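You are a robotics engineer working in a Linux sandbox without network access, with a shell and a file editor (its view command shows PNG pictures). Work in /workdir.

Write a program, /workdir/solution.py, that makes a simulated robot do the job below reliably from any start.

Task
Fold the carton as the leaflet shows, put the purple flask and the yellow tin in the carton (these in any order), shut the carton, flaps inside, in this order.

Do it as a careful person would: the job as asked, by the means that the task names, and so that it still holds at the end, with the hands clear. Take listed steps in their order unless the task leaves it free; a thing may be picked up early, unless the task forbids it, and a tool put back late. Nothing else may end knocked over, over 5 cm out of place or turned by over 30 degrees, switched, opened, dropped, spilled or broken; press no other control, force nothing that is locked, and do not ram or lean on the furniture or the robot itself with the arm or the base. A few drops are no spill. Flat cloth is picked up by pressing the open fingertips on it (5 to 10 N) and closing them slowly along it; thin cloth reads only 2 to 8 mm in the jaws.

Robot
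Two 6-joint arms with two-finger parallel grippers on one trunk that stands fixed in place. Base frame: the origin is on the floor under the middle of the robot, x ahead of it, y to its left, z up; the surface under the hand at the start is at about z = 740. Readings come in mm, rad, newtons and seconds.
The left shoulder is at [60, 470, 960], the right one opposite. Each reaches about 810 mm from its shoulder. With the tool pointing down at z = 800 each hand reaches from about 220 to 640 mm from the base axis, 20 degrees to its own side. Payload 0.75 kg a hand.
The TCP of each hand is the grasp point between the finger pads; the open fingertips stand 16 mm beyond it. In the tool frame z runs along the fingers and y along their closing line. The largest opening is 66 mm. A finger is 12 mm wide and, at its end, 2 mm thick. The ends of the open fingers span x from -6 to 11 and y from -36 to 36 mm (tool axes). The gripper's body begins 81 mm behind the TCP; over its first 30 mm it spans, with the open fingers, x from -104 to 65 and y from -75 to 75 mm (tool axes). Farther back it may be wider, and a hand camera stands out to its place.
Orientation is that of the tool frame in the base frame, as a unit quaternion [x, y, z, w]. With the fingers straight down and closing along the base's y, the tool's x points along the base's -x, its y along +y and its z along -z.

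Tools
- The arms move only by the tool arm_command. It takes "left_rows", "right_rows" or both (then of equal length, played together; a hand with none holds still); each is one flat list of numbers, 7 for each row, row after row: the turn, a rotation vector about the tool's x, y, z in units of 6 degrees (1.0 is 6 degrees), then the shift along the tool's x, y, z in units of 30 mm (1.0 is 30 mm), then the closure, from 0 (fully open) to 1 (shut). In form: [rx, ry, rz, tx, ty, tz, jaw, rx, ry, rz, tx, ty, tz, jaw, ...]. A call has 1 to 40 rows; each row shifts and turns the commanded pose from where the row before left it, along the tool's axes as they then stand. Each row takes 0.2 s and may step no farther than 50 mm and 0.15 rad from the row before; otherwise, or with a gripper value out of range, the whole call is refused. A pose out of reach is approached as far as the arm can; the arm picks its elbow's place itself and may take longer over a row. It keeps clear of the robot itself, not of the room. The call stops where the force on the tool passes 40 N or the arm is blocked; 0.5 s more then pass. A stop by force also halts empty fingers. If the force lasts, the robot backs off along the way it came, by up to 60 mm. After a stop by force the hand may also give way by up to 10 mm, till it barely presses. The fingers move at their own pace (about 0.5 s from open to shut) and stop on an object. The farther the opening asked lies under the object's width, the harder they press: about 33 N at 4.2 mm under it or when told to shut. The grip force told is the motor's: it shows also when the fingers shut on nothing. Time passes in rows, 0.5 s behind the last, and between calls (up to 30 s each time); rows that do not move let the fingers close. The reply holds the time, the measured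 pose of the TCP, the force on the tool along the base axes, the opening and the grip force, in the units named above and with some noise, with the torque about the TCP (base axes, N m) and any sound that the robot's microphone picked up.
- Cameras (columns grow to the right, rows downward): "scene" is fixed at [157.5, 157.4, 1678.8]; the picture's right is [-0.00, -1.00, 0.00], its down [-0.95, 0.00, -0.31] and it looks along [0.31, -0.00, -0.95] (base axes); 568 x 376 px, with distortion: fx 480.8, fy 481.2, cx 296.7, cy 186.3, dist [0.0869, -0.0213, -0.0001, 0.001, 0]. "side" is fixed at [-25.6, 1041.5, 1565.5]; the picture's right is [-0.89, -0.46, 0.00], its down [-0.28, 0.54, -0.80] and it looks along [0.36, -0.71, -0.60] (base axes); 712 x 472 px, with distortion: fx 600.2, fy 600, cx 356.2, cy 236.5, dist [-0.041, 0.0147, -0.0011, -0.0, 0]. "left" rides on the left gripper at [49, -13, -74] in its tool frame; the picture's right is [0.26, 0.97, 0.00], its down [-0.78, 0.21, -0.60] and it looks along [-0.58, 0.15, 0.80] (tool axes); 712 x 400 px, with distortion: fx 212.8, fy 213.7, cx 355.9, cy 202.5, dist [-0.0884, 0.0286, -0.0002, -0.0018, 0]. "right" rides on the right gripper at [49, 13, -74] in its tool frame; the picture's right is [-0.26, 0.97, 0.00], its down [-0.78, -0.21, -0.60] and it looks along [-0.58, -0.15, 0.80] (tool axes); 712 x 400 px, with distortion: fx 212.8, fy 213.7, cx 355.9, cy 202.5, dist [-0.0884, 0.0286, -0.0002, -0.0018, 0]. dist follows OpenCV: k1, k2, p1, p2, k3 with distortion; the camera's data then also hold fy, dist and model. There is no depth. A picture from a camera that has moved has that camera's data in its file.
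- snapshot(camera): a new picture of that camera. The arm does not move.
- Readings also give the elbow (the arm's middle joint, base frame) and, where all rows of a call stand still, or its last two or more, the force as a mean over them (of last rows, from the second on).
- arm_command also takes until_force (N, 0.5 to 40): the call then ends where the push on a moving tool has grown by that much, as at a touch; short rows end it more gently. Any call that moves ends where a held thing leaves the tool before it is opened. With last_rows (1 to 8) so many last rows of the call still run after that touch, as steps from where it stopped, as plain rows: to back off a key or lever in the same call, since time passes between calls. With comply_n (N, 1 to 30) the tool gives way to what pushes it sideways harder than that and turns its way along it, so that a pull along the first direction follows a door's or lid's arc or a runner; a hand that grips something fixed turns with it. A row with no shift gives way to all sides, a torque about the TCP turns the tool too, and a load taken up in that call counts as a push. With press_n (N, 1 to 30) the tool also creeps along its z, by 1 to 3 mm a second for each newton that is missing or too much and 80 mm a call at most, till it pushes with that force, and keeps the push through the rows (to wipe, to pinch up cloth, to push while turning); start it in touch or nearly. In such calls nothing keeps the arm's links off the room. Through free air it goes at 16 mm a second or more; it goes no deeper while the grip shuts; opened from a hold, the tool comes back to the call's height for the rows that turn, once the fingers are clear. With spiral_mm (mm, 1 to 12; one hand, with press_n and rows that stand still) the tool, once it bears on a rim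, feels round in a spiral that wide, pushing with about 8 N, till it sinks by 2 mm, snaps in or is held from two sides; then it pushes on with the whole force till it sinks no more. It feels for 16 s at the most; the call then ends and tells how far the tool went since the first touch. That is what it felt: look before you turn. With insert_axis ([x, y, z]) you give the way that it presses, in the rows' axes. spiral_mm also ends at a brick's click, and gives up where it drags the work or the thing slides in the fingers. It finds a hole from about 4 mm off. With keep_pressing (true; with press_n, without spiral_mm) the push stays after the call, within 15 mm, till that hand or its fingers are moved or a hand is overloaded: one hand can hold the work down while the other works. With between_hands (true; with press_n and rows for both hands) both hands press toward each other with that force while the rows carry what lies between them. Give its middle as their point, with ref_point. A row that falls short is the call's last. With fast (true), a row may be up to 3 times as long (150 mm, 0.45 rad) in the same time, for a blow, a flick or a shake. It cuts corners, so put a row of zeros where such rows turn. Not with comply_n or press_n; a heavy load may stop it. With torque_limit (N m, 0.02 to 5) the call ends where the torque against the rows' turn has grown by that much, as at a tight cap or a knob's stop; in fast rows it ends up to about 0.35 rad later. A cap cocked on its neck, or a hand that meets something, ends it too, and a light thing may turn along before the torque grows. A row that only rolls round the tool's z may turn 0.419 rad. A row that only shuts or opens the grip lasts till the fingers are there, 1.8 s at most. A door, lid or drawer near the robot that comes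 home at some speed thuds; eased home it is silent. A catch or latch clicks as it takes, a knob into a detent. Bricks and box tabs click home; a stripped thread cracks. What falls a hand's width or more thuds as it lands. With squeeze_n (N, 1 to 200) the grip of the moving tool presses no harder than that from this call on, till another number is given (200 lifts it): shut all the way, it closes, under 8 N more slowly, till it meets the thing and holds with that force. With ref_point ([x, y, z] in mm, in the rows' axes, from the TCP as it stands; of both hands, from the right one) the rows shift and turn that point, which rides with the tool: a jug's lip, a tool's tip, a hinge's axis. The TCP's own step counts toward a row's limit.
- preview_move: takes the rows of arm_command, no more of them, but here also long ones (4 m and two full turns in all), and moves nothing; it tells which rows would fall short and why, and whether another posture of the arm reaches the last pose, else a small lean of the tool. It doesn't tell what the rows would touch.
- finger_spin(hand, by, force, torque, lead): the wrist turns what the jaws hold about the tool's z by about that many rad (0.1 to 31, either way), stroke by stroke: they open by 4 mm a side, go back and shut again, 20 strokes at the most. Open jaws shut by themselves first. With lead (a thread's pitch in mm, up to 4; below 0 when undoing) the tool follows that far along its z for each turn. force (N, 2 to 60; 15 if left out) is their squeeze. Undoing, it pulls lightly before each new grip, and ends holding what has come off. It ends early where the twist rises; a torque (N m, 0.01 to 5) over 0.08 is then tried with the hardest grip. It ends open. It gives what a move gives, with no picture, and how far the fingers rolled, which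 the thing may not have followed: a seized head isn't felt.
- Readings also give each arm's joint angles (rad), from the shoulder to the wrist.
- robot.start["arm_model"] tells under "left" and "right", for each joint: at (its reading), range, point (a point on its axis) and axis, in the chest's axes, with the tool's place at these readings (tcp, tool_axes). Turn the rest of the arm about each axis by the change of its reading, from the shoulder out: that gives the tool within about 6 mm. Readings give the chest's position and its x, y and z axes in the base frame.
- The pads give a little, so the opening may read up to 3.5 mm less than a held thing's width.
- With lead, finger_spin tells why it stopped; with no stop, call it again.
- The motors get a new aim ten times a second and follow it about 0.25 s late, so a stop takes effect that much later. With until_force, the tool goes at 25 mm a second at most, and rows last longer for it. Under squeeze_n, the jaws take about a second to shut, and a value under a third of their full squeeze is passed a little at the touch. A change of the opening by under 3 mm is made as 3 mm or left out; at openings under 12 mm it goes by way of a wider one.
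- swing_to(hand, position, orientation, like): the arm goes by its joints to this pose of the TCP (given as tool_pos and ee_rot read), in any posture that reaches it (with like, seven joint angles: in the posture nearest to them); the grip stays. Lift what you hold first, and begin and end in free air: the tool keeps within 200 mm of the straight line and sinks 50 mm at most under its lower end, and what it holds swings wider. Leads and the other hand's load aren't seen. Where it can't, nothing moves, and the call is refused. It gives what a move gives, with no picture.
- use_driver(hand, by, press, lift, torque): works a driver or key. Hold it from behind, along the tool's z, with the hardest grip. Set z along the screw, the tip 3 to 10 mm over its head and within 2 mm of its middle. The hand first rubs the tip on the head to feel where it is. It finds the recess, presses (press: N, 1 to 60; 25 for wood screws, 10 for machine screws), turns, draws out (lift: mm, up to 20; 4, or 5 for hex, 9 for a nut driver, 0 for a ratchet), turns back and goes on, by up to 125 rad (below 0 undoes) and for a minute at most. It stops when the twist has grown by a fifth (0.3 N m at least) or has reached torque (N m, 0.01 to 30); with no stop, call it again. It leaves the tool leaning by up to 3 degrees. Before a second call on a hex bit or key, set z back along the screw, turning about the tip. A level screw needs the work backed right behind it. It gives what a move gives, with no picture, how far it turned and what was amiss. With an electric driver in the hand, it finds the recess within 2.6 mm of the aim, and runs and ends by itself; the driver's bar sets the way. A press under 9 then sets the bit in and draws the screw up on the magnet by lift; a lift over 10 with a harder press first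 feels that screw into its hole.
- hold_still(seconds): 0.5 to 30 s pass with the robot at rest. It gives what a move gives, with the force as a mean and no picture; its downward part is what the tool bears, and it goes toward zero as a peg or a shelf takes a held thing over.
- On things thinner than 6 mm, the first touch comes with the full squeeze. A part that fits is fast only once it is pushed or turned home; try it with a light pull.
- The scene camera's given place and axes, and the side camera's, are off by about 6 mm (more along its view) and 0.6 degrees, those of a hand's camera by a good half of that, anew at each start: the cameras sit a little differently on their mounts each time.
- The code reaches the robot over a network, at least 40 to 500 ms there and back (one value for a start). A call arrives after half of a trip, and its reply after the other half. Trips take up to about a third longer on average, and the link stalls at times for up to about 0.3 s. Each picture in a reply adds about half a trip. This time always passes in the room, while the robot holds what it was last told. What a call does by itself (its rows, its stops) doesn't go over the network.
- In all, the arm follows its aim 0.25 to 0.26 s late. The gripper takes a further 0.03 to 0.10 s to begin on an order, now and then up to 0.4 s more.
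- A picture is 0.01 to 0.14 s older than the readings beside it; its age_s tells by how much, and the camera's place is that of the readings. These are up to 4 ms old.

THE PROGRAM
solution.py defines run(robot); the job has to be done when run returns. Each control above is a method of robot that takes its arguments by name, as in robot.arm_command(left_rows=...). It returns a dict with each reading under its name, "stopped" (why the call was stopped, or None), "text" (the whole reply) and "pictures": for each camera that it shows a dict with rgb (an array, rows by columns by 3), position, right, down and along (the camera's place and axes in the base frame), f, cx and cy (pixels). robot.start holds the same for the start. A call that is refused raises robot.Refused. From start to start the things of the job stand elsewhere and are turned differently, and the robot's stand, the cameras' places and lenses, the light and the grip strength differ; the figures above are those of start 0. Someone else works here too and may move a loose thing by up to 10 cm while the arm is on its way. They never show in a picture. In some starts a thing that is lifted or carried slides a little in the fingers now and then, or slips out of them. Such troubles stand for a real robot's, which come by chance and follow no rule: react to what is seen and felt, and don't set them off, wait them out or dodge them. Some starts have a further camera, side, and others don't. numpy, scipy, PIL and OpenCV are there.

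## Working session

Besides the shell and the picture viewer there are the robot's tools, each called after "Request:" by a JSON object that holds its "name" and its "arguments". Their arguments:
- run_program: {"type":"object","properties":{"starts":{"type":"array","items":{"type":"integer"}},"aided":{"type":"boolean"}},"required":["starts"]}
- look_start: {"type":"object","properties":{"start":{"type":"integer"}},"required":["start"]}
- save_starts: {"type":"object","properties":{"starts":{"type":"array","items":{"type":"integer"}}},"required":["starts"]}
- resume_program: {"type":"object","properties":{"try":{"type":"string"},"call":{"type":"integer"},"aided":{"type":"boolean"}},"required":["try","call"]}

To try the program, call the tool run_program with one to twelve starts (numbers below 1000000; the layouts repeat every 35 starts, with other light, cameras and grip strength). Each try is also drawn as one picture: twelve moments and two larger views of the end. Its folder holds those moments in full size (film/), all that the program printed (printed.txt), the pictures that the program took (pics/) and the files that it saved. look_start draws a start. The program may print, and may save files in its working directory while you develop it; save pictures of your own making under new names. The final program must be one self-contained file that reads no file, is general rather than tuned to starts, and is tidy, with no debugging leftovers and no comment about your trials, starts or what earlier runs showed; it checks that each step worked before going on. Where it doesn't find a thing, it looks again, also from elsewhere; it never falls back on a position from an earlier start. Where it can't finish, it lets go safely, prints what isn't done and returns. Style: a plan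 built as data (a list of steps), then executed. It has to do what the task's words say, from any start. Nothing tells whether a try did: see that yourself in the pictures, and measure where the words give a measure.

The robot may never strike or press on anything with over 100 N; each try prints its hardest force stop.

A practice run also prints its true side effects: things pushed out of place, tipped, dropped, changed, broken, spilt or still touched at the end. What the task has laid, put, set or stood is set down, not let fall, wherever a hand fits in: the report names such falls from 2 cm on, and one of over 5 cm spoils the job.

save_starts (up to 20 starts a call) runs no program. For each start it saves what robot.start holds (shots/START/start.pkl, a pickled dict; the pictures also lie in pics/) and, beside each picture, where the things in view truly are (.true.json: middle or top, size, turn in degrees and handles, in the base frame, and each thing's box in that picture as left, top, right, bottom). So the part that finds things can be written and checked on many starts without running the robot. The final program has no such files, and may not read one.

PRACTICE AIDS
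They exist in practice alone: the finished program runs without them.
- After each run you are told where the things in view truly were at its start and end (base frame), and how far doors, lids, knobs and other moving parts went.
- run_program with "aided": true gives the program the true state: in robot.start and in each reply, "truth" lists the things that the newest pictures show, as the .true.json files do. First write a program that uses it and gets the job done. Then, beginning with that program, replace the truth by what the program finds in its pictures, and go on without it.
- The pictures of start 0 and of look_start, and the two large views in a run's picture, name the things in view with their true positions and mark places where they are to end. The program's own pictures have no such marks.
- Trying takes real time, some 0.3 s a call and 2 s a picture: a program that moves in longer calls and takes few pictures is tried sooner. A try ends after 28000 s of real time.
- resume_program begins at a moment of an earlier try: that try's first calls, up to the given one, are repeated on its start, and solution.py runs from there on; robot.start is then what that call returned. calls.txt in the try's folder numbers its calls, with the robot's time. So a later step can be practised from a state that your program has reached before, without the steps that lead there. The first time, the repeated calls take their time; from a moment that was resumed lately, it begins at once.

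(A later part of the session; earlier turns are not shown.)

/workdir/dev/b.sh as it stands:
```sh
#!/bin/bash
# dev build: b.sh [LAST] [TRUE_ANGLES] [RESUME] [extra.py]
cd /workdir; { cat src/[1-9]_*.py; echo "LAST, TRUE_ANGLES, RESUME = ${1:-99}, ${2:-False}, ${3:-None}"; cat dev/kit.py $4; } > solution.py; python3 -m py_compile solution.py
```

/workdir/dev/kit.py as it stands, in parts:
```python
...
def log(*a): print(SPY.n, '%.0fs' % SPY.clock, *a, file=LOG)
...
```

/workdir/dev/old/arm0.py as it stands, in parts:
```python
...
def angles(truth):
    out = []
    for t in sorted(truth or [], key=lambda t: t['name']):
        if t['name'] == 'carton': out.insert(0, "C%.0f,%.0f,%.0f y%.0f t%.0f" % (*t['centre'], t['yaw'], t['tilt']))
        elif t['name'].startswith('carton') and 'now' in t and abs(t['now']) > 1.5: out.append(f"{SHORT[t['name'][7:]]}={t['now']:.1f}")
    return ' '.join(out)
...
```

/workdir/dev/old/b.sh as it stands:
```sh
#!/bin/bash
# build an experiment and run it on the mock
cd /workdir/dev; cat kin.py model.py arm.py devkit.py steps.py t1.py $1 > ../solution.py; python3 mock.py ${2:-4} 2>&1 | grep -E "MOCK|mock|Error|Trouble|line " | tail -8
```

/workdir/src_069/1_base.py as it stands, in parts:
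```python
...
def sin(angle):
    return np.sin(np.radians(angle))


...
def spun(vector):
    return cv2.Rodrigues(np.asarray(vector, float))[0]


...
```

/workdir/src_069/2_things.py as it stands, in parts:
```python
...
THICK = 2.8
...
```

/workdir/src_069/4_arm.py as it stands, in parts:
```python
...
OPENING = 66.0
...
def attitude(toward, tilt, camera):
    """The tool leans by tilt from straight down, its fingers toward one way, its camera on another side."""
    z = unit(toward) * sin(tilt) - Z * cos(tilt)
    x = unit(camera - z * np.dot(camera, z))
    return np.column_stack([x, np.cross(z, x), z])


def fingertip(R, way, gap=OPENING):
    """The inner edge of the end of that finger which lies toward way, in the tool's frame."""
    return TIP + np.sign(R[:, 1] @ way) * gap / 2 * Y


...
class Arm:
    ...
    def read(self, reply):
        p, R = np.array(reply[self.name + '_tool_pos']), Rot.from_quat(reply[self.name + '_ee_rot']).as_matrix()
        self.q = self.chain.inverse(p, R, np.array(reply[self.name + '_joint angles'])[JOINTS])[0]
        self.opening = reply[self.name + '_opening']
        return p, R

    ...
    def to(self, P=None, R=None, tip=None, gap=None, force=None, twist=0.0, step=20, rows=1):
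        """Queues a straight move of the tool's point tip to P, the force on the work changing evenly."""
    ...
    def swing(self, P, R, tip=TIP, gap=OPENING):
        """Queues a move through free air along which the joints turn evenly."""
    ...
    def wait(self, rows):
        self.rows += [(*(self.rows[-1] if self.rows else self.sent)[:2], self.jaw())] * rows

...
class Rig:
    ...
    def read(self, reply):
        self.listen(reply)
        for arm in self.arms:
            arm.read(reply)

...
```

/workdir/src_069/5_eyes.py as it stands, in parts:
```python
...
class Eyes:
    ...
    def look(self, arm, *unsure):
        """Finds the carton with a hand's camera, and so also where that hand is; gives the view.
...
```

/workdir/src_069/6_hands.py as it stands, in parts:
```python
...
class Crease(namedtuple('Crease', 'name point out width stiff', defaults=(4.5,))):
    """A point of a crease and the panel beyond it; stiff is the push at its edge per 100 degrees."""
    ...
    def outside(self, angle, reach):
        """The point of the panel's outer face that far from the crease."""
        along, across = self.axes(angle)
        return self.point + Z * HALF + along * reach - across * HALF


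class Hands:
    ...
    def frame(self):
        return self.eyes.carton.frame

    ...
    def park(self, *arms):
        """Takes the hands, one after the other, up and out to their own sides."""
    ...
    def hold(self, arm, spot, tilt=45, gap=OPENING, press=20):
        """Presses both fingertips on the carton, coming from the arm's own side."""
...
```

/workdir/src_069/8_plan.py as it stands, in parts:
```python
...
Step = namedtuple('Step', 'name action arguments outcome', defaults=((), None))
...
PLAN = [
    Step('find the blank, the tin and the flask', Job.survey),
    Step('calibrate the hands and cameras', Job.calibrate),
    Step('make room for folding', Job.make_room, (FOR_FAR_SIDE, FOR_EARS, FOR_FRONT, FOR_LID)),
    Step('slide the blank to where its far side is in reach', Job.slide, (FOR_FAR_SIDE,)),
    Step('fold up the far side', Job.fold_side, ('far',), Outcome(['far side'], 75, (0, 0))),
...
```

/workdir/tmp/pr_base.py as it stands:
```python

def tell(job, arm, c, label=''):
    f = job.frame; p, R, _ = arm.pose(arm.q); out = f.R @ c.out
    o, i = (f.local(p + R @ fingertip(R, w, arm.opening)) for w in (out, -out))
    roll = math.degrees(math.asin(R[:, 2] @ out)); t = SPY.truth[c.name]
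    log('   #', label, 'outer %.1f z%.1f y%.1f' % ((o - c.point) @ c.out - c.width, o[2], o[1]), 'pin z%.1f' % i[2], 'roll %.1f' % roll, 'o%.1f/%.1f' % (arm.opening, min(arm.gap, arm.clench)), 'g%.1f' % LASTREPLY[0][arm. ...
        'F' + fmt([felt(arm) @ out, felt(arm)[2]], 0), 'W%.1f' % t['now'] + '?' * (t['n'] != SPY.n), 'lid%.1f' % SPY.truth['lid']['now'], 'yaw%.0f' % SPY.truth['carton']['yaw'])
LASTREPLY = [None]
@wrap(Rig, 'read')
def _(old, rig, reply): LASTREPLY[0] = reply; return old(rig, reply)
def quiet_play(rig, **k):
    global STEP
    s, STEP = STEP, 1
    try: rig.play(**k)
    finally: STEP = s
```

```bash
cd /workdir; cut -d' ' -f3- runs/073_start13/log.txt | cut -c1-130 | grep "[#>]"
```

```text
   # --- far wing squeeze 5 A 3 down 20
   # press outer -0.4 z-1.0 y196.2 pin z4.7 roll -4.9 o66.0/66.0 g0.4 F(-5 -15) W0.1 lid0.1 yaw0
   # a0 outer -2.7 z-0.6 y197.6 pin z2.3 roll -2.8 o59.3/53.2 g3.5 F(-4 -16) W0.3 lid0.1 yaw0
   # a2 outer -2.7 z-0.3 y197.5 pin z2.2 roll -2.4 o59.3/53.2 g3.3 F(-4 -16) W1.2 lid0.2 yaw0
   # a4 outer -2.8 z0.2 y197.5 pin z2.2 roll -1.9 o59.3/53.2 g3.9 F(-2 -20) W2.1 lid0.2 yaw0
   # a6 outer -2.9 z1.3 y197.4 pin z2.1 roll -0.8 o59.3/53.2 g3.6 F(-3 -17) W4.5 lid0.2 yaw0
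   # a8 outer -3.0 z1.8 y197.5 pin z2.0 roll -0.1 o59.3/53.2 g3.3 F(-3 -19) W5.6 lid0.2 yaw0
   # a10 outer -2.8 z3.2 y197.8 pin z2.2 roll 0.9 o59.3/53.2 g3.4 F(-3 -18) W6.4 lid0.2 yaw0
   # a12 outer -3.2 z4.1 y197.8 pin z2.2 roll 1.8 o59.0/53.2 g6.6 F(-3 -19) W7.9 lid0.2 yaw0
   # a14 outer -3.5 z5.0 y197.8 pin z2.1 roll 2.8 o59.0/53.2 g6.4 F(-3 -19) W9.9 lid0.2 yaw0
   # --- far wing squeeze 8 A 4 down 20
   # press outer -0.1 z-0.9 y195.4 pin z4.5 roll -4.7 o66.0/66.0 g1.2 F(-6 -14) W0.5 lid0.1 yaw1
   # a0 outer -2.3 z0.2 y197.2 pin z2.0 roll -1.8 o57.5/47.5 g9.4 F(-4 -16) W2.6 lid0.2 yaw1
   # a2 outer -2.4 z0.3 y197.2 pin z2.0 roll -1.6 o57.5/47.5 g9.9 F(-3 -19) W3.0 lid0.2 yaw1
   # a4 outer -2.7 z1.4 y197.3 pin z2.0 roll -0.7 o57.2/47.5 g9.2 F(-3 -19) W5.1 lid0.2 yaw1
   # a6 outer -2.7 z2.7 y197.5 pin z2.0 roll 0.7 o57.2/47.5 g9.1 F(-3 -18) W7.6 lid0.2 yaw1
   # a8 outer -2.7 z3.4 y197.6 pin z2.0 roll 1.5 o57.2/47.5 g9.1 F(-3 -19) W9.1 lid0.2 yaw1
   # a10 outer -3.0 z4.3 y197.7 pin z2.0 roll 2.3 o56.9/47.5 g8.1 F(-2 -20) W10.9 lid0.2 yaw1
   # a12 outer -3.0 z5.6 y197.3 pin z2.1 roll 3.5 o56.9/47.5 g7.7 F(-3 -19) W13.0 lid0.2 yaw1
   # a14 outer -3.3 z6.5 y197.5 pin z2.0 roll 4.5 o56.7/47.5 g7.9 F(-3 -18) W13.0 lid0.2 yaw1
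   # --- far wing squeeze 15 A 8 down 24
   # press outer -0.1 z-1.0 y196.3 pin z4.6 roll -4.8 o65.8/66.0 g3.2 F(-6 -15) W0.3 lid0.2 yaw1
   # a0 outer -2.5 z0.1 y197.6 pin z2.1 roll -2.1 o56.9/46.9 g12.7 F(-7 -22) W2.1 lid0.2 yaw2
   # a4 outer -2.9 z1.6 y198.1 pin z2.0 roll -0.5 o56.7/46.9 g16.3 F(-7 -22) W5.0 lid0.2 yaw2
   # a8 outer -2.8 z3.5 y198.2 pin z2.2 roll 1.4 o56.7/46.9 g15.6 F(-7 -22) W8.9 lid0.2 yaw2
   # a10 outer -3.1 z4.4 y198.2 pin z2.1 roll 2.3 o56.4/46.9 g16.0 F(-7 -24) W10.5 lid0.2 yaw2
   # a12 outer -3.5 z5.5 y198.4 pin z2.0 roll 3.6 o56.4/46.9 g14.8 F(-7 -22) W13.1 lid0.2 yaw2
   # a14 outer -3.6 z6.3 y198.5 pin z2.0 roll 4.4 o56.4/46.9 g15.2 F(-6 -24) W14.2 lid0.2 yaw2
   # a16 outer -4.0 z7.6 y198.6 pin z2.0 roll 5.7 o55.9/46.9 g14.4 F(-7 -22) W15.6 lid0.2 yaw2
   # a18 outer -14.1 z7.1 y198.2 pin z2.1 roll 6.3 o45.8/46.9 g0.1 F(-4 -23) W0.9 lid0.2 yaw2
   # --- near wing squeeze 11 A 8 down 20
   # press outer 2.8 z0.1 y196.6 pin z5.5 roll -4.7 o66.0/66.0 g0.5 F(-6 -20) W0.3 lid0.2 yaw2
   # a0 outer -1.1 z1.7 y196.5 pin z3.0 roll -1.3 o53.8/44.1 g9.4 F(-7 -20) W3.1 lid0.2 yaw2
   # a4 outer -1.7 z3.2 y196.5 pin z2.8 roll 0.4 o53.0/44.1 g9.5 F(-7 -21) W6.2 lid0.3 yaw2
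   # a8 outer -1.9 z4.9 y196.5 pin z2.8 roll 2.2 o53.0/44.1 g9.7 F(-6 -16) W9.4 lid0.3 yaw2
   # a10 outer -1.8 z6.2 y196.3 pin z3.1 roll 3.4 o52.8/44.1 g9.1 F(-7 -19) W11.6 lid0.3 yaw2
   # a12 outer -2.1 z7.0 y196.4 pin z2.8 roll 4.5 o52.8/44.1 g9.6 F(-7 -20) W13.6 lid0.3 yaw2
   # a14 outer -2.2 z7.7 y196.4 pin z2.7 roll 5.4 o52.8/44.1 g9.3 F(-6 -18) W14.7 lid0.3 yaw2
   # a16 outer -11.7 z7.9 y196.1 pin z3.0 roll 6.5 o42.9/44.1 g0.1 F(-4 -17) W0.6 lid0.3 yaw2
   # --- near wing squeeze 14 A 10 down 22
   # press outer 2.0 z0.3 y194.8 pin z5.9 roll -4.9 o66.0/66.0 g0.9 F(-6 -18) W0.9 lid0.2 yaw2
   # a0 outer -2.1 z2.0 y195.3 pin z3.2 roll -1.4 o52.0/45.1 g10.3 F(-10 -24) W3.5 lid0.2 yaw2
   # a4 outer -3.0 z3.1 y195.3 pin z2.9 roll 0.2 o49.7/45.1 g15.9 F(-9 -22) W6.2 lid0.3 yaw2
   # a8 outer -3.1 z4.8 y195.6 pin z2.9 roll 2.2 o49.4/45.1 g15.9 F(-9 -21) W9.6 lid0.3 yaw2
   # a10 outer -3.4 z6.0 y195.3 pin z3.1 roll 3.4 o49.4/45.1 g15.2 F(-10 -22) W11.5 lid0.3 yaw2
   # a12 outer -3.5 z6.8 y195.3 pin z3.1 roll 4.4 o49.4/45.1 g14.4 F(-9 -21) W13.2 lid0.3 yaw2
   # a14 outer -3.7 z7.6 y195.3 pin z3.0 roll 5.3 o49.1/45.1 g14.7 F(-9 -19) W14.6 lid0.3 yaw2
   # a16 outer -3.9 z8.5 y195.5 pin z3.0 roll 6.5 o48.9/45.1 g14.3 F(-9 -20) W16.7 lid0.3 yaw2
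   # a18 outer -3.8 z9.3 y195.5 pin z2.9 roll 7.5 o48.9/45.1 g13.9 F(-9 -20) W18.4 lid0.3 yaw2
   # a20 outer -4.2 z10.1 y195.5 pin z2.9 roll 8.6 o48.6/45.1 g13.3 F(-9 -20) W20.2 lid0.3 yaw2
   # a23 outer -4.8 z11.6 y195.3 pin z3.1 roll 10.0 o48.6/45.1 g12.6 F(-9 -18) W22.6 lid0.3 yaw2
   # a26 outer -5.6 z13.2 y195.1 pin z3.4 roll 11.8 o48.1/45.1 g11.5 F(-9 -20) W25.6 lid0.3 yaw2
   # a30 outer -6.3 z14.8 y195.2 pin z3.4 roll 13.8 o47.8/45.1 g10.7 F(-9 -19) W28.7 lid0.3 yaw2
  >> Trouble with "test": a move was cut short: stopped in row 2 (left hand): the force on the tool passed its limit at 42 N (the 
   # --- far wing squeeze 5 A 3 down 20
   # press outer -0.1 z-2.2 y196.1 pin z3.3 roll -4.9 o65.8/66.0 g2.6 F(-6 -14) W0.9 lid0.2 yaw1
   # a0 outer -1.3 z-2.2 y196.4 pin z0.6 roll -2.7 o58.0/53.7 g3.5 F(-5 -15) W0.9 lid0.2 yaw1
   # a2 outer -1.4 z-2.2 y196.4 pin z0.4 roll -2.5 o58.0/53.7 g3.0 F(-5 -17) W1.0 lid0.2 yaw1
   # a4 outer -1.5 z-1.4 y196.7 pin z0.4 roll -1.7 o58.0/53.7 g3.2 F(-5 -17) W2.6 lid0.2 yaw1
   # a6 outer -2.4 z0.3 y197.2 pin z0.6 roll -0.3 o55.4/53.7 g9.7 F(-6 -15) W5.4 lid0.2 yaw1
   # --- far wing squeeze 8 A 4 down 20
   # press outer -0.2 z-1.9 y196.1 pin z4.1 roll -5.2 o66.0/66.0 g0.6 F(-4 -17) W2.4 lid0.2 yaw2
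   # a0 outer -2.3 z-0.6 y197.5 pin z0.8 roll -1.5 o54.6/44.6 g8.6 F(-4 -17) W4.4 lid0.2 yaw2
   # a2 outer -2.3 z-0.1 y197.8 pin z0.8 roll -1.0 o54.6/44.6 g8.6 F(-3 -18) W5.4 lid0.2 yaw2
   # a4 outer -2.5 z0.9 y197.6 pin z0.8 roll 0.1 o54.3/44.6 g7.9 F(-4 -17) W7.4 lid0.2 yaw2
   # a6 outer -2.8 z2.0 y197.4 pin z0.8 roll 1.2 o54.3/44.6 g8.1 F(-4 -16) W9.4 lid0.2 yaw2
   # a8 outer -2.9 z3.0 y197.5 pin z0.9 roll 2.2 o54.3/44.6 g7.5 F(-3 -19) W11.3 lid0.2 yaw2
   # a10 outer -3.0 z4.0 y197.6 pin z0.8 roll 3.5 o54.1/44.6 g6.9 F(-4 -16) W13.6 lid0.2 yaw2
   # a12 outer -3.1 z4.9 y197.5 pin z0.7 roll 4.4 o54.1/44.6 g6.7 F(-4 -17) W15.2 lid0.2 yaw2
   # a14 outer -3.7 z6.0 y197.5 pin z0.8 roll 5.5 o53.8/44.6 g6.4 F(-4 -17) W17.2 lid0.2 yaw2
   # --- far wing squeeze 15 A 8 down 24
   # press outer -0.2 z-2.3 y196.1 pin z3.3 roll -5.0 o65.3/66.0 g3.4 F(-6 -13) W2.7 lid0.2 yaw2
   # a0 outer -2.5 z-2.4 y198.0 pin z1.0 roll -3.4 o56.9/55.5 g3.5 F(-11 -19) W2.5 lid0.2 yaw3
   # --- near wing squeeze 11 A 8 down 20
   # press outer -0.2 z-0.5 y195.5 pin z5.1 roll -4.9 o64.7/66.0 g1.7 F(-4 -17) W8.4 lid0.2 yaw3
   # a0 outer -2.1 z0.7 y195.2 pin z2.0 roll -1.4 o52.5/44.1 g8.2 F(-7 -19) W10.8 lid0.3 yaw3
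   # a4 outer -2.2 z2.1 y195.4 pin z1.9 roll 0.3 o51.7/44.1 g9.3 F(-6 -16) W13.8 lid0.3 yaw3
   # a8 outer -2.6 z4.3 y195.3 pin z2.2 roll 2.3 o51.5/44.1 g8.4 F(-7 -18) W17.6 lid0.3 yaw3
   # a10 outer -3.0 z5.2 y195.2 pin z2.0 roll 3.6 o51.2/44.1 g9.4 F(-6 -17) W19.7 lid0.3 yaw3
   # a12 outer -3.2 z6.1 y195.2 pin z2.1 roll 4.5 o51.2/44.1 g9.4 F(-6 -17) W21.3 lid0.3 yaw3
   # a14 outer -3.7 z7.0 y195.3 pin z2.0 roll 5.7 o51.0/44.1 g9.3 F(-6 -18) W23.5 lid0.3 yaw3
   # a16 outer -3.9 z8.4 y195.1 pin z2.3 roll 6.9 o50.7/44.1 g9.2 F(-7 -18) W25.8 lid0.3 yaw3
   # a18 outer -4.3 z9.0 y195.1 pin z2.4 roll 7.6 o50.4/44.1 g9.3 F(-6 -18) W27.2 lid0.3 yaw3
   # a20 outer -4.7 z9.9 y195.1 pin z2.4 roll 8.6 o50.2/44.1 g9.0 F(-6 -16) W29.0 lid0.3 yaw3
   # a23 outer -5.2 z11.3 y195.1 pin z2.4 roll 10.3 o49.9/44.1 g8.6 F(-6 -17) W32.1 lid0.3 yaw3
   # a26 outer -5.9 z12.7 y195.2 pin z2.3 roll 12.1 o49.4/44.1 g8.5 F(-6 -17) W35.3 lid0.3 yaw3
   # a30 outer -7.1 z14.4 y194.9 pin z2.4 roll 14.1 o48.9/44.1 g9.4 F(-6 -17) W39.2 lid0.3 yaw3
   # --- near wing squeeze 14 A 10 down 22
   # press outer 2.1 z-0.4 y195.2 pin z5.2 roll -4.8 o66.0/66.0 g0.2 F(-6 -18) W16.6 lid0.2 yaw3
   # a0 outer -3.4 z1.7 y195.2 pin z2.3 roll -0.7 o49.4/42.0 g11.1 F(-8 -19) W19.7 lid0.3 yaw3
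   # a4 outer -4.3 z2.8 y195.4 pin z2.2 roll 0.7 o47.6/42.0 g12.7 F(-7 -20) W22.1 lid0.3 yaw3
   # a8 outer -4.8 z4.8 y195.3 pin z2.2 roll 3.2 o47.1/42.0 g11.2 F(-8 -19) W26.4 lid0.3 yaw3
   # a10 outer -5.1 z5.7 y195.3 pin z2.2 roll 4.3 o46.8/42.0 g12.5 F(-8 -19) W28.4 lid0.3 yaw3
   # a12 outer -5.1 z6.5 y195.1 pin z2.2 roll 5.4 o46.8/42.0 g11.6 F(-8 -19) W30.4 lid0.3 yaw3
   # a14 outer -5.6 z7.4 y195.1 pin z2.2 roll 6.5 o46.3/42.0 g10.7 F(-8 -18) W32.4 lid0.3 yaw3
   # a16 outer -5.8 z8.4 y195.2 pin z2.5 roll 7.4 o46.3/42.0 g10.4 F(-7 -16) W33.8 lid0.3 yaw3
   # a18 outer -6.3 z9.4 y195.0 pin z2.6 roll 8.5 o46.0/42.0 g9.1 F(-7 -18) W36.1 lid0.3 yaw3
   # a20 outer -6.9 z10.2 y195.1 pin z2.5 roll 9.7 o45.5/42.0 g8.0 F(-7 -18) W38.1 lid0.3 yaw3
   # a23 outer -7.5 z11.4 y195.1 pin z2.6 roll 11.2 o45.2/42.0 g7.0 F(-7 -16) W40.9 lid0.3 yaw3
   # a26 outer -8.3 z12.7 y195.1 pin z2.6 roll 13.1 o44.7/42.0 g5.5 F(-7 -17) W44.2 lid0.3 yaw3
   # a30 outer -9.2 z14.3 y194.8 pin z2.8 roll 15.1 o43.9/42.0 g2.8 F(-7 -16) W47.9 lid0.3 yaw3
  >> ok to 16
  >> END carton=361,-44,742,3,0 pflask=540,156,753,179,0 ytin=529,-230,753,-19,0 inner=98 top=81 front=89 ffear=90 nbear=88 fbear=
```

```bash
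cd /workdir; cat > tmp/pr4.py <<'E'
exec(open('/workdir/tmp/pr_base.py').read())
def prise(self, arm, c, camera, angles, squeeze=11, A=8, down=20, pitch=0, yaw=0, wait=2):
    log('   # ---', c.name, list(angles), 'squeeze', squeeze, 'A', A, 'down', down, 'pitch', pitch, 'yaw', yaw)
    f, out = self.frame, self.frame.R @ c.out
    edge = f(c.outside(0, c.width))
    def go(label='', **k):
        quiet_play(self.rig, **k)
        if label: tell(self, arm, c, label)
    def hand(roll, gap, way):
        R = f.R @ attitude(c.out, roll, camera)
        return R, fingertip(R, way, gap), gap
    arm.to(edge + 5 * out + 8 * Z, *hand(-5, OPENING, out))
    arm.to(edge + 5 * out, step=4)
    arm.to(force=-4 * Z)
    arm.to(edge, force=-4 * Z - 4 * out, step=2)
    arm.to(force=-18 * Z - 4 * out); go('press')
    for k in range(1, 9):
        arm.to(edge, *hand(-5 + .8 * k, OPENING - 3.2 * k, out))
        arm.wait(2)
        go(squeeze_n=min(squeeze, 11))
        gripped = arm.opening > arm.gap + 2.5
        if gripped: break
    tell(self, arm, c, 'grip')
    if gripped:
        pin, lead = c.outside(0, c.width - arm.opening) + Z * THICK, .8 * k - 2.8
        arm.clench = arm.opening - 10
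        for angle in angles:
            v = c.outside(angle, c.width) - pin
            roll = math.degrees(math.atan2(v[2], v @ c.out)) + .4 * (angle == 0) + lead
            arm.to(f(pin), *hand(roll, np.linalg.norm(v), -out), force=-down * Z - A * out, rows=2)
        arm.wait(wait)
        go('top', squeeze_n=squeeze)
    arm.clench = OPENING
    arm.to(gap=min(arm.opening + 3, OPENING), force=-6 * Z, rows=4)
    arm.to(gap=OPENING, rows=4)
    arm.to(edge + 5 * out + (4 + c.width * sin(angles[-1])) * Z, force=[0, 0, 0], tip=hand(0, OPENING, out)[1])
    go('free')
    arm.to(edge + 6 * out + 25 * Z, *hand(-5, OPENING, out))
    arm.wait(2)
    go('off', squeeze_n=200)
def test(self):
    arm = self.left; camera = -Y
    self.park(arm)
    self.hold(self.right, (0, 130), gap=30)
    for name, s in (('far wing', 1), ('near wing', -1)):
        c = Crease(name, np.array([77 * s, 195, 0]), s * X, 29.5)
        R = self.frame.R @ attitude(c.out, -5, camera)
        arm.swing(self.frame(c.outside(0, c.width + 6) + 100 * Z), R, fingertip(R, self.frame.R @ c.out))
        arm.to(self.frame(c.outside(0, c.width + 6) + 25 * Z))
        arm.wait(2)
        for kw in TESTS[s]:
            self.eyes.look(arm)
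            prise(self, arm, c, camera, **kw)
        arm.to(self.frame(100 * s, 270, 80))
    self.park(arm)
PLAN[15] = Step('test', test)
full = dict(angles=range(0, 31, 6), wait=10)
TESTS = {s: [dict(angles=[0, a], A=4) for a in (8, 6, 2, 4)] + [full] for s in (1, -1)}
E
dev/b.sh 15 False "('069',15)" tmp/pr4.py
```

```text
(no output)
```

Request:
{"name": "resume_program", "arguments": {"try": "069_start13", "call": 210, "aided": true}}

```text
start 13: the program ran to its end; ended at 873 s after 104 calls; force stops 0; side effects: none; picture: runs/074_start13/film.png
truly, at the start (base frame, mm): carton middle [298.0, -48.0, 741.0], turned 6.0 degrees; purple flask middle [490.0, 155.0, 753.0], turned 147.0 degrees; carton inside top [298.0, -46.0, 743.0], turned 6.0 degrees; yellow tin middle [498.0, -147.0, 753.0], turned -19.0 degrees; carton inner wall middle [312.0, -185.0, 741.0], turned to 0.0 degrees (shut 90.0, open 0.0); carton wall top middle [310.0, -163.0, 741.0], turned to 0.0 degrees (shut 90.0, open 0.0); carton front wall middle [307.0, -141.0, 741.0], turned to -0.0 degrees (shut 90.0, open 0.0); carton right front ear middle [407.0, -132.0, 741.0], turned to 0.0 degrees (shut 90.0, open 0.0); carton back wall middle [289.0, 45.0, 741.0], turned to -0.0 degrees (shut 90.0, open 0.0); carton lid middle [280.0, 132.0, 741.0], turned to 0.0 degrees (shut 90.0, open 0.0); battery cell middle [351.0, -372.0, 752.0], turned -90.0 degrees; carton left back ear middle [189.0, 34.0, 741.0], turned to 0.0 degrees (shut 90.0, open 0.0); carton right back ear middle [388.0, 54.0, 741.0], turned to 0.0 degrees (shut 90.0, open 0.0); carton left lid wing middle [189.0, 126.0, 741.0], turned to 0.0 degrees (shut 90.0, open 0.0); carton right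 lid wing middle [370.0, 144.0, 741.0], turned to 0.0 degrees (shut 90.0, open 0.0); carton left front ear middle [208.0, -152.0, 741.0], turned to 0.0 degrees (shut 90.0, open 0.0)
truly, at the end (base frame, mm): carton middle [359.0, -39.0, 742.0], turned 4.0 degrees; purple flask middle [540.0, 156.0, 753.0], turned 179.0 degrees; carton inside top [359.0, -38.0, 743.0], turned 4.0 degrees; yellow tin middle [529.0, -230.0, 753.0], turned -19.0 degrees; orange roller middle [322.0, -440.0, 755.0], turned -180.0 degrees; orange roller middle [376.0, -440.0, 755.0], turned 0.0 degrees; battery cell middle [351.0, -372.0, 752.0], turned -90.0 degrees; orange roller middle [434.0, -440.0, 755.0], turned -180.0 degrees; brass pinion middle [225.0, -510.0, 750.0], turned 90.0 degrees; blue gear middle [225.0, -445.0, 750.0], turned 90.0 degrees; parts board middle [405.0, -400.0, 743.0], turned -90.0 degrees; turntable base middle [389.0, -595.0, 764.0], turned -90.0 degrees; purple t-shirt middle [384.0, 609.0, 758.0], its own corners (two of the hem, then the upper outer ends) [[167.0, 724.0, 742.0], [217.0, 427.0, 742.0], [482.0, 364.0, 743.0], [499.0, 753.0, 748.0]], the middle of its top edge [551.0, 617.0, 747.0], 34% lying open; large gear middle [225.0, -365.0, 752.0], turned 90.0 degrees; orange roller middle [490.0, -440.0, 755.0], turned -180.0 degrees; battery cell middle [461.0, -372.0, 752.0], turned -90.0 degrees
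truly, parts that move: carton inner wall turns from 90 (shut) to 0 (open) degrees: 0 at the start, 0 to 98.4 on the way, 98.1 at the end; carton wall top turns from 90 (shut) to 0 (open) degrees: 0 at the start, 0 to 80.6 on the way, 80.6 at the end; carton front wall turns from 90 (shut) to 0 (open) degrees: -0 at the start, -0 to 89.3 on the way, 89.3 at the end; carton right front ear turns from 90 (shut) to 0 (open) degrees: 0 at the start, 0 to 0 on the way, 0 at the end; carton back wall turns from 90 (shut) to 0 (open) degrees: -0 at the start, -0.3 to 0.1 on the way, -0.2 at the end; carton lid turns from 90 (shut) to 0 (open) degrees: 0 at the start, -0.1 to 0.3 on the way, 0.2 at the end; carton left back ear turns from 90 (shut) to 0 (open) degrees: 0 at the start, 0 to 88.4 on the way, 88.2 at the end; carton right back ear turns from 90 (shut) to 0 (open) degrees: 0 at the start, 0 to 90.8 on the way, 90.6 at the end
ok to 16
END carton=359,-39,742,4,0 pflask=540,156,753,179,0 ytin=529,-230,753,-19,0 inner=98 top=81 front=89 ffear=90 nbear=88 fbear=91 nwing=12 fwing=12 nfear=90 fside=88 nside=88
```

```bash
cd /workdir; cut -d' ' -f3- runs/074_start13/log.txt | cut -c1-130 | grep "[#>]"
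```

```text
   # --- far wing [0, 8] squeeze 11 A 4 down 20 pitch 0 yaw 0
   # press outer -0.4 z-1.0 y196.1 pin z4.7 roll -4.9 o66.0/66.0 g0.4 F(-6 -15) W0.1 lid0.1 yaw0
   # grip outer -3.8 z-0.1 y198.2 pin z2.2 roll -2.4 o55.9/53.2 g9.2 F(-1 -19) W1.4 lid0.2 yaw1
   # top outer -4.1 z3.5 y198.3 pin z2.2 roll 1.3 o55.6/45.9 g9.4 F(-2 -20) W8.5 lid0.2 yaw1
   # free outer 5.6 z8.3 y195.1 pin z5.8 roll 2.1 o66.0/66.0 g0.2 F(-2 2) W0.8 lid0.2 yaw1
   # off outer 5.5 z24.0 y194.0 pin z29.8 roll -5.1 o66.0/66.0 g0.0 F(-0 1) W0.8 lid0.2 yaw1
   # --- far wing [0, 6] squeeze 11 A 4 down 20 pitch 0 yaw 0
   # press outer 0.0 z-0.9 y196.1 pin z4.6 roll -4.8 o66.0/66.0 g0.5 F(-7 -14) W0.7 lid0.2 yaw1
   # grip outer -2.2 z-0.5 y197.4 pin z2.2 roll -2.6 o58.0/53.2 g9.6 F(-0 -20) W1.3 lid0.2 yaw1
   # top outer -2.0 z2.4 y197.6 pin z2.1 roll 0.3 o57.7/48.0 g9.0 F(-3 -20) W7.2 lid0.2 yaw1
   # free outer 2.4 z6.9 y195.5 pin z6.4 roll 0.5 o63.7/66.0 g0.0 F(2 -2) W0.8 lid0.2 yaw1
   # off outer 6.2 z24.6 y193.4 pin z29.9 roll -4.7 o63.7/66.0 g0.0 F(-1 1) W0.8 lid0.2 yaw1
   # --- far wing [0, 2] squeeze 11 A 4 down 20 pitch 0 yaw 0
   # press outer -0.1 z-0.9 y195.6 pin z4.3 roll -4.6 o65.3/66.0 g4.5 F(-7 -13) W0.6 lid0.2 yaw2
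   # grip outer -1.5 z-0.2 y197.0 pin z2.2 roll -2.4 o58.2/53.2 g10.0 F(-1 -19) W1.6 lid0.2 yaw2
   # top outer -1.8 z1.2 y197.0 pin z2.2 roll -0.9 o58.2/48.2 g9.4 F(-6 -14) W4.5 lid0.2 yaw2
   # free outer 4.2 z4.2 y195.7 pin z5.7 roll -1.3 o64.0/66.0 g0.1 F(-0 0) W0.9 lid0.2 yaw2
   # off outer 6.2 z26.0 y193.6 pin z31.0 roll -4.5 o64.0/66.0 g0.1 F(-2 1) W0.9 lid0.2 yaw2
   # --- far wing [0, 4] squeeze 11 A 4 down 20 pitch 0 yaw 0
   # press outer -0.1 z-1.4 y196.0 pin z4.0 roll -4.7 o65.5/66.0 g4.4 F(-7 -12) W0.7 lid0.2 yaw2
   # grip outer -2.3 z-0.5 y197.9 pin z1.9 roll -2.3 o57.7/53.2 g9.9 F(-1 -18) W1.8 lid0.2 yaw3
   # top outer -2.3 z1.5 y197.9 pin z1.7 roll -0.2 o57.5/47.7 g9.0 F(-5 -15) W6.0 lid0.2 yaw3
   # free outer 5.2 z5.5 y196.6 pin z5.9 roll -0.3 o66.0/66.0 g0.0 F(-1 1) W0.9 lid0.2 yaw3
   # off outer 6.2 z25.6 y195.0 pin z31.2 roll -4.9 o66.0/66.0 g0.1 F(-0 0) W0.9 lid0.2 yaw3
   # --- far wing [0, 6, 12, 18, 24, 30] squeeze 11 A 8 down 20 pitch 0 yaw 0
   # press outer 0.1 z-1.4 y196.8 pin z4.2 roll -4.9 o66.0/66.0 g0.5 F(-6 -15) W0.7 lid0.2 yaw3
   # grip outer -0.7 z-0.2 y197.5 pin z2.0 roll -2.1 o58.2/53.2 g9.7 F(-2 -18) W2.2 lid0.2 yaw3
   # top outer -6.4 z13.9 y199.5 pin z2.0 roll 12.9 o53.3/48.2 g8.5 F(-8 -18) W31.3 lid0.3 yaw4
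   # free outer 4.3 z17.3 y196.9 pin z2.7 roll 12.8 o66.0/66.0 g0.1 F(-0 1) W12.0 lid0.2 yaw4
   # off outer 6.5 z25.2 y194.8 pin z30.7 roll -4.8 o66.0/66.0 g0.0 F(-1 1) W12.0 lid0.2 yaw4
   # --- near wing [0, 8] squeeze 11 A 4 down 20 pitch 0 yaw 0
   # press outer 1.4 z-2.3 y195.9 pin z3.5 roll -5.0 o66.0/66.0 g0.0 F(-4 -12) W0.3 lid0.2 yaw4
   # grip outer 0.1 z-1.4 y195.8 pin z0.0 roll -1.5 o52.8/50.0 g8.7 F(-2 -13) W1.7 lid0.2 yaw4
   # top outer -0.1 z2.3 y196.1 pin z-0.0 roll 2.6 o51.2/42.8 g8.7 F(-3 -13) W8.8 lid0.3 yaw4
   # free outer 4.3 z7.4 y195.8 pin z4.6 roll 2.4 o66.0/66.0 g0.1 F(1 1) W1.2 lid0.2 yaw4
   # off outer 5.6 z23.2 y196.1 pin z29.3 roll -5.3 o66.0/66.0 g0.0 F(2 6) W1.2 lid0.2 yaw4
   # --- near wing [0, 6] squeeze 11 A 4 down 20 pitch 0 yaw 0
   # press outer 2.1 z-2.2 y196.6 pin z3.5 roll -4.9 o66.0/66.0 g0.2 F(-5 -14) W1.2 lid0.2 yaw4
   # grip outer -0.6 z-1.1 y196.6 pin z-0.2 roll -1.0 o52.3/46.8 g9.8 F(-0 -13) W3.4 lid0.2 yaw4
   # top outer -0.7 z1.9 y196.2 pin z-0.1 roll 2.3 o52.0/42.3 g10.1 F(-2 -14) W9.0 lid0.3 yaw4
   # free outer 4.9 z5.1 y195.6 pin z2.6 roll 2.2 o65.8/66.0 g0.1 F(1 5) W0.7 lid0.2 yaw4
   # off outer 5.0 z24.5 y194.8 pin z30.8 roll -5.4 o65.8/66.0 g0.1 F(2 5) W0.7 lid0.2 yaw4
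   # --- near wing [0, 2] squeeze 11 A 4 down 20 pitch 0 yaw 0
   # press outer 0.6 z-2.3 y196.1 pin z3.5 roll -5.0 o66.0/66.0 g0.5 F(-3 -12) W0.7 lid0.2 yaw4
   # grip outer -0.6 z-1.1 y195.7 pin z-0.4 roll -0.8 o52.5/46.8 g9.4 F(-0 -13) W3.2 lid0.3 yaw4
   # top outer -0.5 z0.2 y195.8 pin z0.2 roll -0.0 o52.5/42.5 g9.9 F(-2 -14) W4.7 lid0.3 yaw4
   # free outer 3.2 z4.1 y194.1 pin z4.2 roll -0.0 o63.4/66.0 g0.0 F(1 3) W1.1 lid0.2 yaw4
   # off outer 3.2 z24.3 y196.8 pin z29.9 roll -5.1 o63.4/66.0 g0.0 F(2 4) W1.1 lid0.2 yaw4
   # --- near wing [0, 4] squeeze 11 A 4 down 20 pitch 0 yaw 0
   # press outer 0.7 z-1.7 y197.4 pin z3.6 roll -4.8 o64.2/66.0 g1.9 F(-5 -16) W1.1 lid0.2 yaw4
   # grip outer -0.6 z-1.1 y197.2 pin z0.2 roll -1.3 o53.0/50.0 g9.2 F(-2 -15) W2.6 lid0.2 yaw4
   # top outer -0.6 z0.3 y197.1 pin z0.2 roll 0.2 o52.8/43.0 g9.1 F(-2 -15) W5.5 lid0.3 yaw4
   # free outer 3.0 z5.5 y194.2 pin z5.4 roll 0.1 o63.4/66.0 g0.0 F(1 3) W1.2 lid0.2 yaw4
   # off outer 3.3 z23.6 y194.9 pin z29.3 roll -5.2 o63.4/66.0 g0.0 F(2 6) W1.1 lid0.2 yaw4
   # --- near wing [0, 6, 12, 18, 24, 30] squeeze 11 A 8 down 20 pitch 0 yaw 0
   # press outer 1.0 z-2.3 y197.4 pin z3.2 roll -4.9 o64.2/66.0 g2.7 F(-4 -14) W1.1 lid0.2 yaw4
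   # grip outer -0.2 z-1.8 y197.1 pin z-0.2 roll -1.6 o52.8/50.0 g8.8 F(-1 -12) W2.2 lid0.2 yaw4
   # top outer -3.8 z13.5 y195.8 pin z0.6 roll 14.8 o50.4/42.8 g8.7 F(-7 -14) W31.8 lid0.3 yaw4
   # free outer 5.7 z18.2 y195.0 pin z1.2 roll 15.0 o65.5/66.0 g0.0 F(-1 -0) W12.2 lid0.3 yaw4
   # off outer 5.3 z23.1 y195.7 pin z29.2 roll -5.3 o65.8/66.0 g0.1 F(2 8) W12.2 lid0.2 yaw4
  >> ok to 16
  >> END carton=359,-39,742,4,0 pflask=540,156,753,179,0 ytin=529,-230,753,-19,0 inner=98 top=81 front=89 ffear=90 nbear=88 fbear=
```

```bash
cd /workdir; python3 - <<'E'
s=open('tmp/pr4.py').read()
s=s.replace("        R = f.R @ attitude(c.out, roll, camera)\n","        e = np.array([-1, arm.side, 0]) * abs(camera)\n        R = f.R @ spun(np.cross(e, -np.radians(pitch) * Z - np.radians(yaw) * c.out)) @ attitude(c.out, roll, camera)\n")
s=s[:s.index('full = ')]+"""full = dict(angles=range(0, 31, 6), wait=10)
TESTS = {s: [dict(full, pitch=4, yaw=3)] for s in (1, -1)}
"""
open('tmp/pr5.py','w').write(s)
E
dev/b.sh 15 False "('069',15)" tmp/pr5.py
```

```text
(no output)
```

Request:
{"name": "resume_program", "arguments": {"try": "069_start13", "call": 210, "aided": true}}

```text
start 13: the program ran to its end; ended at 742 s after 27 calls; force stops 0; side effects: none; picture: runs/075_start13/film.png
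truly, at the start (base frame, mm): carton middle [298.0, -48.0, 741.0], turned 6.0 degrees; purple flask middle [490.0, 155.0, 753.0], turned 147.0 degrees; carton inside top [298.0, -46.0, 743.0], turned 6.0 degrees; yellow tin middle [498.0, -147.0, 753.0], turned -19.0 degrees; carton inner wall middle [312.0, -185.0, 741.0], turned to 0.0 degrees (shut 90.0, open 0.0); carton wall top middle [310.0, -163.0, 741.0], turned to 0.0 degrees (shut 90.0, open 0.0); carton front wall middle [307.0, -141.0, 741.0], turned to -0.0 degrees (shut 90.0, open 0.0); carton right front ear middle [407.0, -132.0, 741.0], turned to 0.0 degrees (shut 90.0, open 0.0); carton back wall middle [289.0, 45.0, 741.0], turned to -0.0 degrees (shut 90.0, open 0.0); carton lid middle [280.0, 132.0, 741.0], turned to 0.0 degrees (shut 90.0, open 0.0); battery cell middle [351.0, -372.0, 752.0], turned -90.0 degrees; carton left back ear middle [189.0, 34.0, 741.0], turned to 0.0 degrees (shut 90.0, open 0.0); carton right back ear middle [388.0, 54.0, 741.0], turned to 0.0 degrees (shut 90.0, open 0.0); carton left lid wing middle [189.0, 126.0, 741.0], turned to 0.0 degrees (shut 90.0, open 0.0); carton right lid wing middle [370.0, 144.0, 741.0], turned to 0.0 degrees (shut 90.0, open 0.0); carton left front ear middle [208.0, -152.0, 741.0], turned to 0.0 degrees (shut 90.0, open 0.0)
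truly, at the end (base frame, mm): carton middle [356.0, -41.0, 742.0], turned 1.0 degrees; purple flask middle [540.0, 156.0, 753.0], turned 179.0 degrees; carton inside top [356.0, -39.0, 743.0], turned 1.0 degrees; yellow tin middle [529.0, -230.0, 753.0], turned -19.0 degrees; orange roller middle [322.0, -440.0, 755.0], turned -180.0 degrees; orange roller middle [376.0, -440.0, 755.0], turned 0.0 degrees; battery cell middle [351.0, -372.0, 752.0], turned -90.0 degrees; orange roller middle [434.0, -440.0, 755.0], turned -180.0 degrees; brass pinion middle [225.0, -510.0, 750.0], turned 90.0 degrees; blue gear middle [225.0, -445.0, 750.0], turned 90.0 degrees; parts board middle [405.0, -400.0, 743.0], turned -90.0 degrees; turntable base middle [389.0, -595.0, 764.0], turned -90.0 degrees; purple t-shirt middle [384.0, 609.0, 758.0], its own corners (two of the hem, then the upper outer ends) [[167.0, 724.0, 742.0], [217.0, 427.0, 742.0], [482.0, 364.0, 743.0], [499.0, 753.0, 748.0]], the middle of its top edge [551.0, 617.0, 747.0], 34% lying open; large gear middle [225.0, -365.0, 752.0], turned 90.0 degrees; orange roller middle [490.0, -440.0, 755.0], turned -180.0 degrees; battery cell middle [461.0, -372.0, 752.0], turned -90.0 degrees
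truly, parts that move: carton inner wall turns from 90 (shut) to 0 (open) degrees: 0 at the start, 0 to 98.4 on the way, 98.3 at the end; carton wall top turns from 90 (shut) to 0 (open) degrees: 0 at the start, 0 to 80.5 on the way, 80.5 at the end; carton front wall turns from 90 (shut) to 0 (open) degrees: -0 at the start, -0 to 89.3 on the way, 89.3 at the end; carton right front ear turns from 90 (shut) to 0 (open) degrees: 0 at the start, 0 to 0 on the way, 0 at the end; carton back wall turns from 90 (shut) to 0 (open) degrees: -0 at the start, -0.2 to 0.1 on the way, -0.2 at the end; carton lid turns from 90 (shut) to 0 (open) degrees: 0 at the start, -0.1 to 0.2 on the way, 0.2 at the end; carton left back ear turns from 90 (shut) to 0 (open) degrees: 0 at the start, 0 to 88.4 on the way, 88.4 at the end; carton right back ear turns from 90 (shut) to 0 (open) degrees: 0 at the start, 0 to 90.8 on the way, 90.7 at the end
ok to 16
END carton=356,-41,742,1,0 pflask=540,156,753,179,0 ytin=529,-230,753,-19,0 inner=98 top=80 front=89 ffear=90 nbear=88 fbear=91 nfear=90 fside=88 nside=88
```

Request:
{"name": "resume_program", "arguments": {"try": "069_start7", "call": 215, "aided": true}}

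```text
start 7: the program ran to its end; ended at 768 s after 25 calls; force stops 0; side effects: none; picture: runs/076_start7/film.png
truly, at the start (base frame, mm): carton middle [346.0, 3.0, 741.0], turned 18.0 degrees; purple flask middle [525.0, -210.0, 753.0], turned 163.0 degrees; carton inside top [346.0, 5.0, 743.0], turned 18.0 degrees; yellow tin middle [518.0, -86.0, 753.0], turned 51.0 degrees; battery cell middle [460.0, -372.0, 752.0], turned -90.0 degrees; battery cell middle [350.0, -372.0, 752.0], turned -90.0 degrees; carton back wall middle [318.0, 92.0, 741.0], turned to -0.0 degrees (shut 90.0, open 0.0); parts board middle [405.0, -400.0, 743.0], turned -90.0 degrees; carton right back ear middle [414.0, 122.0, 741.0], turned to 0.0 degrees (shut 90.0, open 0.0); carton right side middle [442.0, 34.0, 741.0], turned to 0.0 degrees (shut 90.0, open 0.0); orange roller middle [434.0, -440.0, 755.0], turned 180.0 degrees; orange roller middle [376.0, -440.0, 755.0], turned 0.0 degrees; carton lid middle [291.0, 176.0, 741.0], turned to 0.0 degrees (shut 90.0, open 0.0); carton left back ear middle [223.0, 61.0, 741.0], turned to 0.0 degrees (shut 90.0, open 0.0); orange roller middle [490.0, -440.0, 755.0], turned 180.0 degrees; carton left side middle [250.0, -28.0, 741.0], turned to 0.0 degrees (shut 90.0, open 0.0)
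truly, at the end (base frame, mm): carton middle [364.0, -39.0, 742.0], turned 3.0 degrees; purple flask middle [525.0, -210.0, 753.0], turned 163.0 degrees; carton inside top [364.0, -37.0, 743.0], turned 3.0 degrees; yellow tin middle [536.0, -94.0, 753.0], turned 51.0 degrees; orange roller middle [322.0, -440.0, 755.0], turned 180.0 degrees; orange roller middle [376.0, -440.0, 755.0], turned 0.0 degrees; orange roller middle [434.0, -440.0, 755.0], turned 180.0 degrees; battery cell middle [350.0, -372.0, 752.0], turned -90.0 degrees; parts board middle [405.0, -400.0, 743.0], turned -90.0 degrees; blue gear middle [225.0, -445.0, 750.0], turned 90.0 degrees; brass pinion middle [225.0, -510.0, 750.0], turned 90.0 degrees; turntable base middle [389.0, -595.0, 764.0], turned -90.0 degrees; purple t-shirt middle [384.0, 609.0, 758.0], its own corners (two of the hem, then the upper outer ends) [[167.0, 723.0, 742.0], [217.0, 427.0, 742.0], [482.0, 364.0, 743.0], [499.0, 753.0, 748.0]], the middle of its top edge [551.0, 617.0, 747.0], 34% lying open; orange roller middle [490.0, -440.0, 755.0], turned 180.0 degrees; battery cell middle [460.0, -372.0, 752.0], turned -90.0 degrees; large gear middle [225.0, -365.0, 752.0], turned 90.0 degrees
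truly, parts that move: carton back wall turns from 90 (shut) to 0 (open) degrees: -0 at the start, -0.2 to -0 on the way, -0.2 at the end; carton right back ear turns from 90 (shut) to 0 (open) degrees: 0 at the start, 0 to 88.8 on the way, 88.8 at the end; carton right side turns from 90 (shut) to 0 (open) degrees: 0 at the start, 0 to 88.2 on the way, 88.2 at the end; carton lid turns from 90 (shut) to 0 (open) degrees: 0 at the start, 0 to 0.2 on the way, 0.2 at the end; carton left back ear turns from 90 (shut) to 0 (open) degrees: 0 at the start, 0 to 90 on the way, 89.9 at the end; carton left side turns from 90 (shut) to 0 (open) degrees: 0 at the start, 0 to 88.2 on the way, 88.2 at the end; carton left lid wing turns from 90 (shut) to 0 (open) degrees: 0.1 at the start, 0.1 to 1.2 on the way, 0.7 at the end; carton right lid wing turns from 90 (shut) to 0 (open) degrees: 0.1 at the start, 0.1 to 0.5 on the way, 0.5 at the end
ok to 16
END carton=364,-39,742,3,0 pflask=525,-210,753,163,0 ytin=536,-94,753,51,0 fbear=89 fside=88 nbear=90 nside=88 front=89 ffear=90 top=82 inner=97 nfear=90
```

Request:
{"name": "resume_program", "arguments": {"try": "069_start14", "call": 241, "aided": true}}

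```text
start 14: the program ran to its end; ended at 844 s after 26 calls; force stops 0; side effects: none; picture: runs/077_start14/film.png
truly, at the start (base frame, mm): carton middle [372.0, 118.0, 741.0], turned 24.0 degrees; purple flask middle [557.0, 236.0, 753.0], turned 168.0 degrees; carton inside top [371.0, 119.0, 743.0], turned 24.0 degrees; yellow tin middle [585.0, 15.0, 753.0], turned 10.0 degrees; turntable platter middle [440.0, -680.0, 756.0], turned 90.0 degrees; speed knob middle [275.0, -525.0, 750.0], turned 90.0 degrees; turntable base middle [439.0, -445.0, 764.0], turned -90.0 degrees; carton back wall middle [334.0, 203.0, 741.0], turned to -0.0 degrees (shut 90.0, open 0.0); carton lid middle [299.0, 283.0, 741.0], turned to 0.0 degrees (shut 90.0, open 0.0); carton right back ear middle [426.0, 243.0, 741.0], turned to 0.0 degrees (shut 90.0, open 0.0); carton right lid wing middle [381.0, 322.0, 741.0], turned to 0.0 degrees (shut 90.0, open 0.0); carton left back ear middle [243.0, 162.0, 741.0], turned to 0.0 degrees (shut 90.0, open 0.0); carton right side middle [464.0, 158.0, 741.0], turned to 0.0 degrees (shut 90.0, open 0.0); carton left lid wing middle [214.0, 249.0, 741.0], turned to 0.0 degrees (shut 90.0, open 0.0); carton lid flap middle [265.0, 360.0, 741.0], turned to 0.0 degrees (shut 90.0, open 0.0); snow screen middle [322.0, -905.0, 751.0], turned -90.0 degrees
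truly, at the end (base frame, mm): carton middle [358.0, -16.0, 742.0], turned 2.0 degrees; purple flask middle [557.0, 236.0, 753.0], turned 168.0 degrees; carton inside top [358.0, -15.0, 743.0], turned 2.0 degrees; yellow tin middle [585.0, 15.0, 753.0], turned 10.0 degrees; speed knob middle [275.0, -525.0, 750.0], turned 90.0 degrees; turntable base middle [439.0, -445.0, 764.0], turned -90.0 degrees; brass pinion middle [275.0, -360.0, 750.0], turned 90.0 degrees; orange roller middle [372.0, -290.0, 755.0], turned 180.0 degrees; blue gear middle [275.0, -295.0, 750.0], turned 90.0 degrees; orange roller middle [426.0, -290.0, 755.0], turned 0.0 degrees; turntable platter middle [440.0, -680.0, 756.0], turned 90.0 degrees; orange roller middle [484.0, -290.0, 755.0], turned 180.0 degrees; carton lid flap middle [351.0, 249.0, 742.0], turned to 0.2 degrees (shut 90.0, open 0.0); battery cell middle [400.0, -222.0, 752.0], turned -90.0 degrees; parts board middle [455.0, -250.0, 743.0], turned -90.0 degrees; large gear middle [275.0, -215.0, 752.0], turned 90.0 degrees
truly, parts that move: carton back wall turns from 90 (shut) to 0 (open) degrees: -0 at the start, -0.6 to 0.3 on the way, -0.2 at the end; carton lid turns from 90 (shut) to 0 (open) degrees: 0 at the start, -0.1 to 0.2 on the way, 0.2 at the end; carton right back ear turns from 90 (shut) to 0 (open) degrees: 0 at the start, -19.1 to 153.5 on the way, 89.1 at the end; carton right lid wing turns from 90 (shut) to 0 (open) degrees: 0 at the start, 0 to 5.6 on the way, 5.6 at the end; carton left back ear turns from 90 (shut) to 0 (open) degrees: 0 at the start, -15.9 to 157.8 on the way, 88.1 at the end; carton right side turns from 90 (shut) to 0 (open) degrees: 0 at the start, 0 to 142.8 on the way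, 88.5 at the end; carton left lid wing turns from 90 (shut) to 0 (open) degrees: 0 at the start, 0 to 1.9 on the way, 0.7 at the end; carton lid flap turns from 90 (shut) to 0 (open) degrees: 0 at the start, 0 to 0.2 on the way, 0.2 at the end
ok to 16
END carton=358,-16,742,2,0 pflask=557,236,753,168,0 ytin=585,15,753,10,0 fbear=89 fwing=6 nbear=88 fside=88 nside=88 front=89 ffear=90 top=84 inner=95 nfear=90
```

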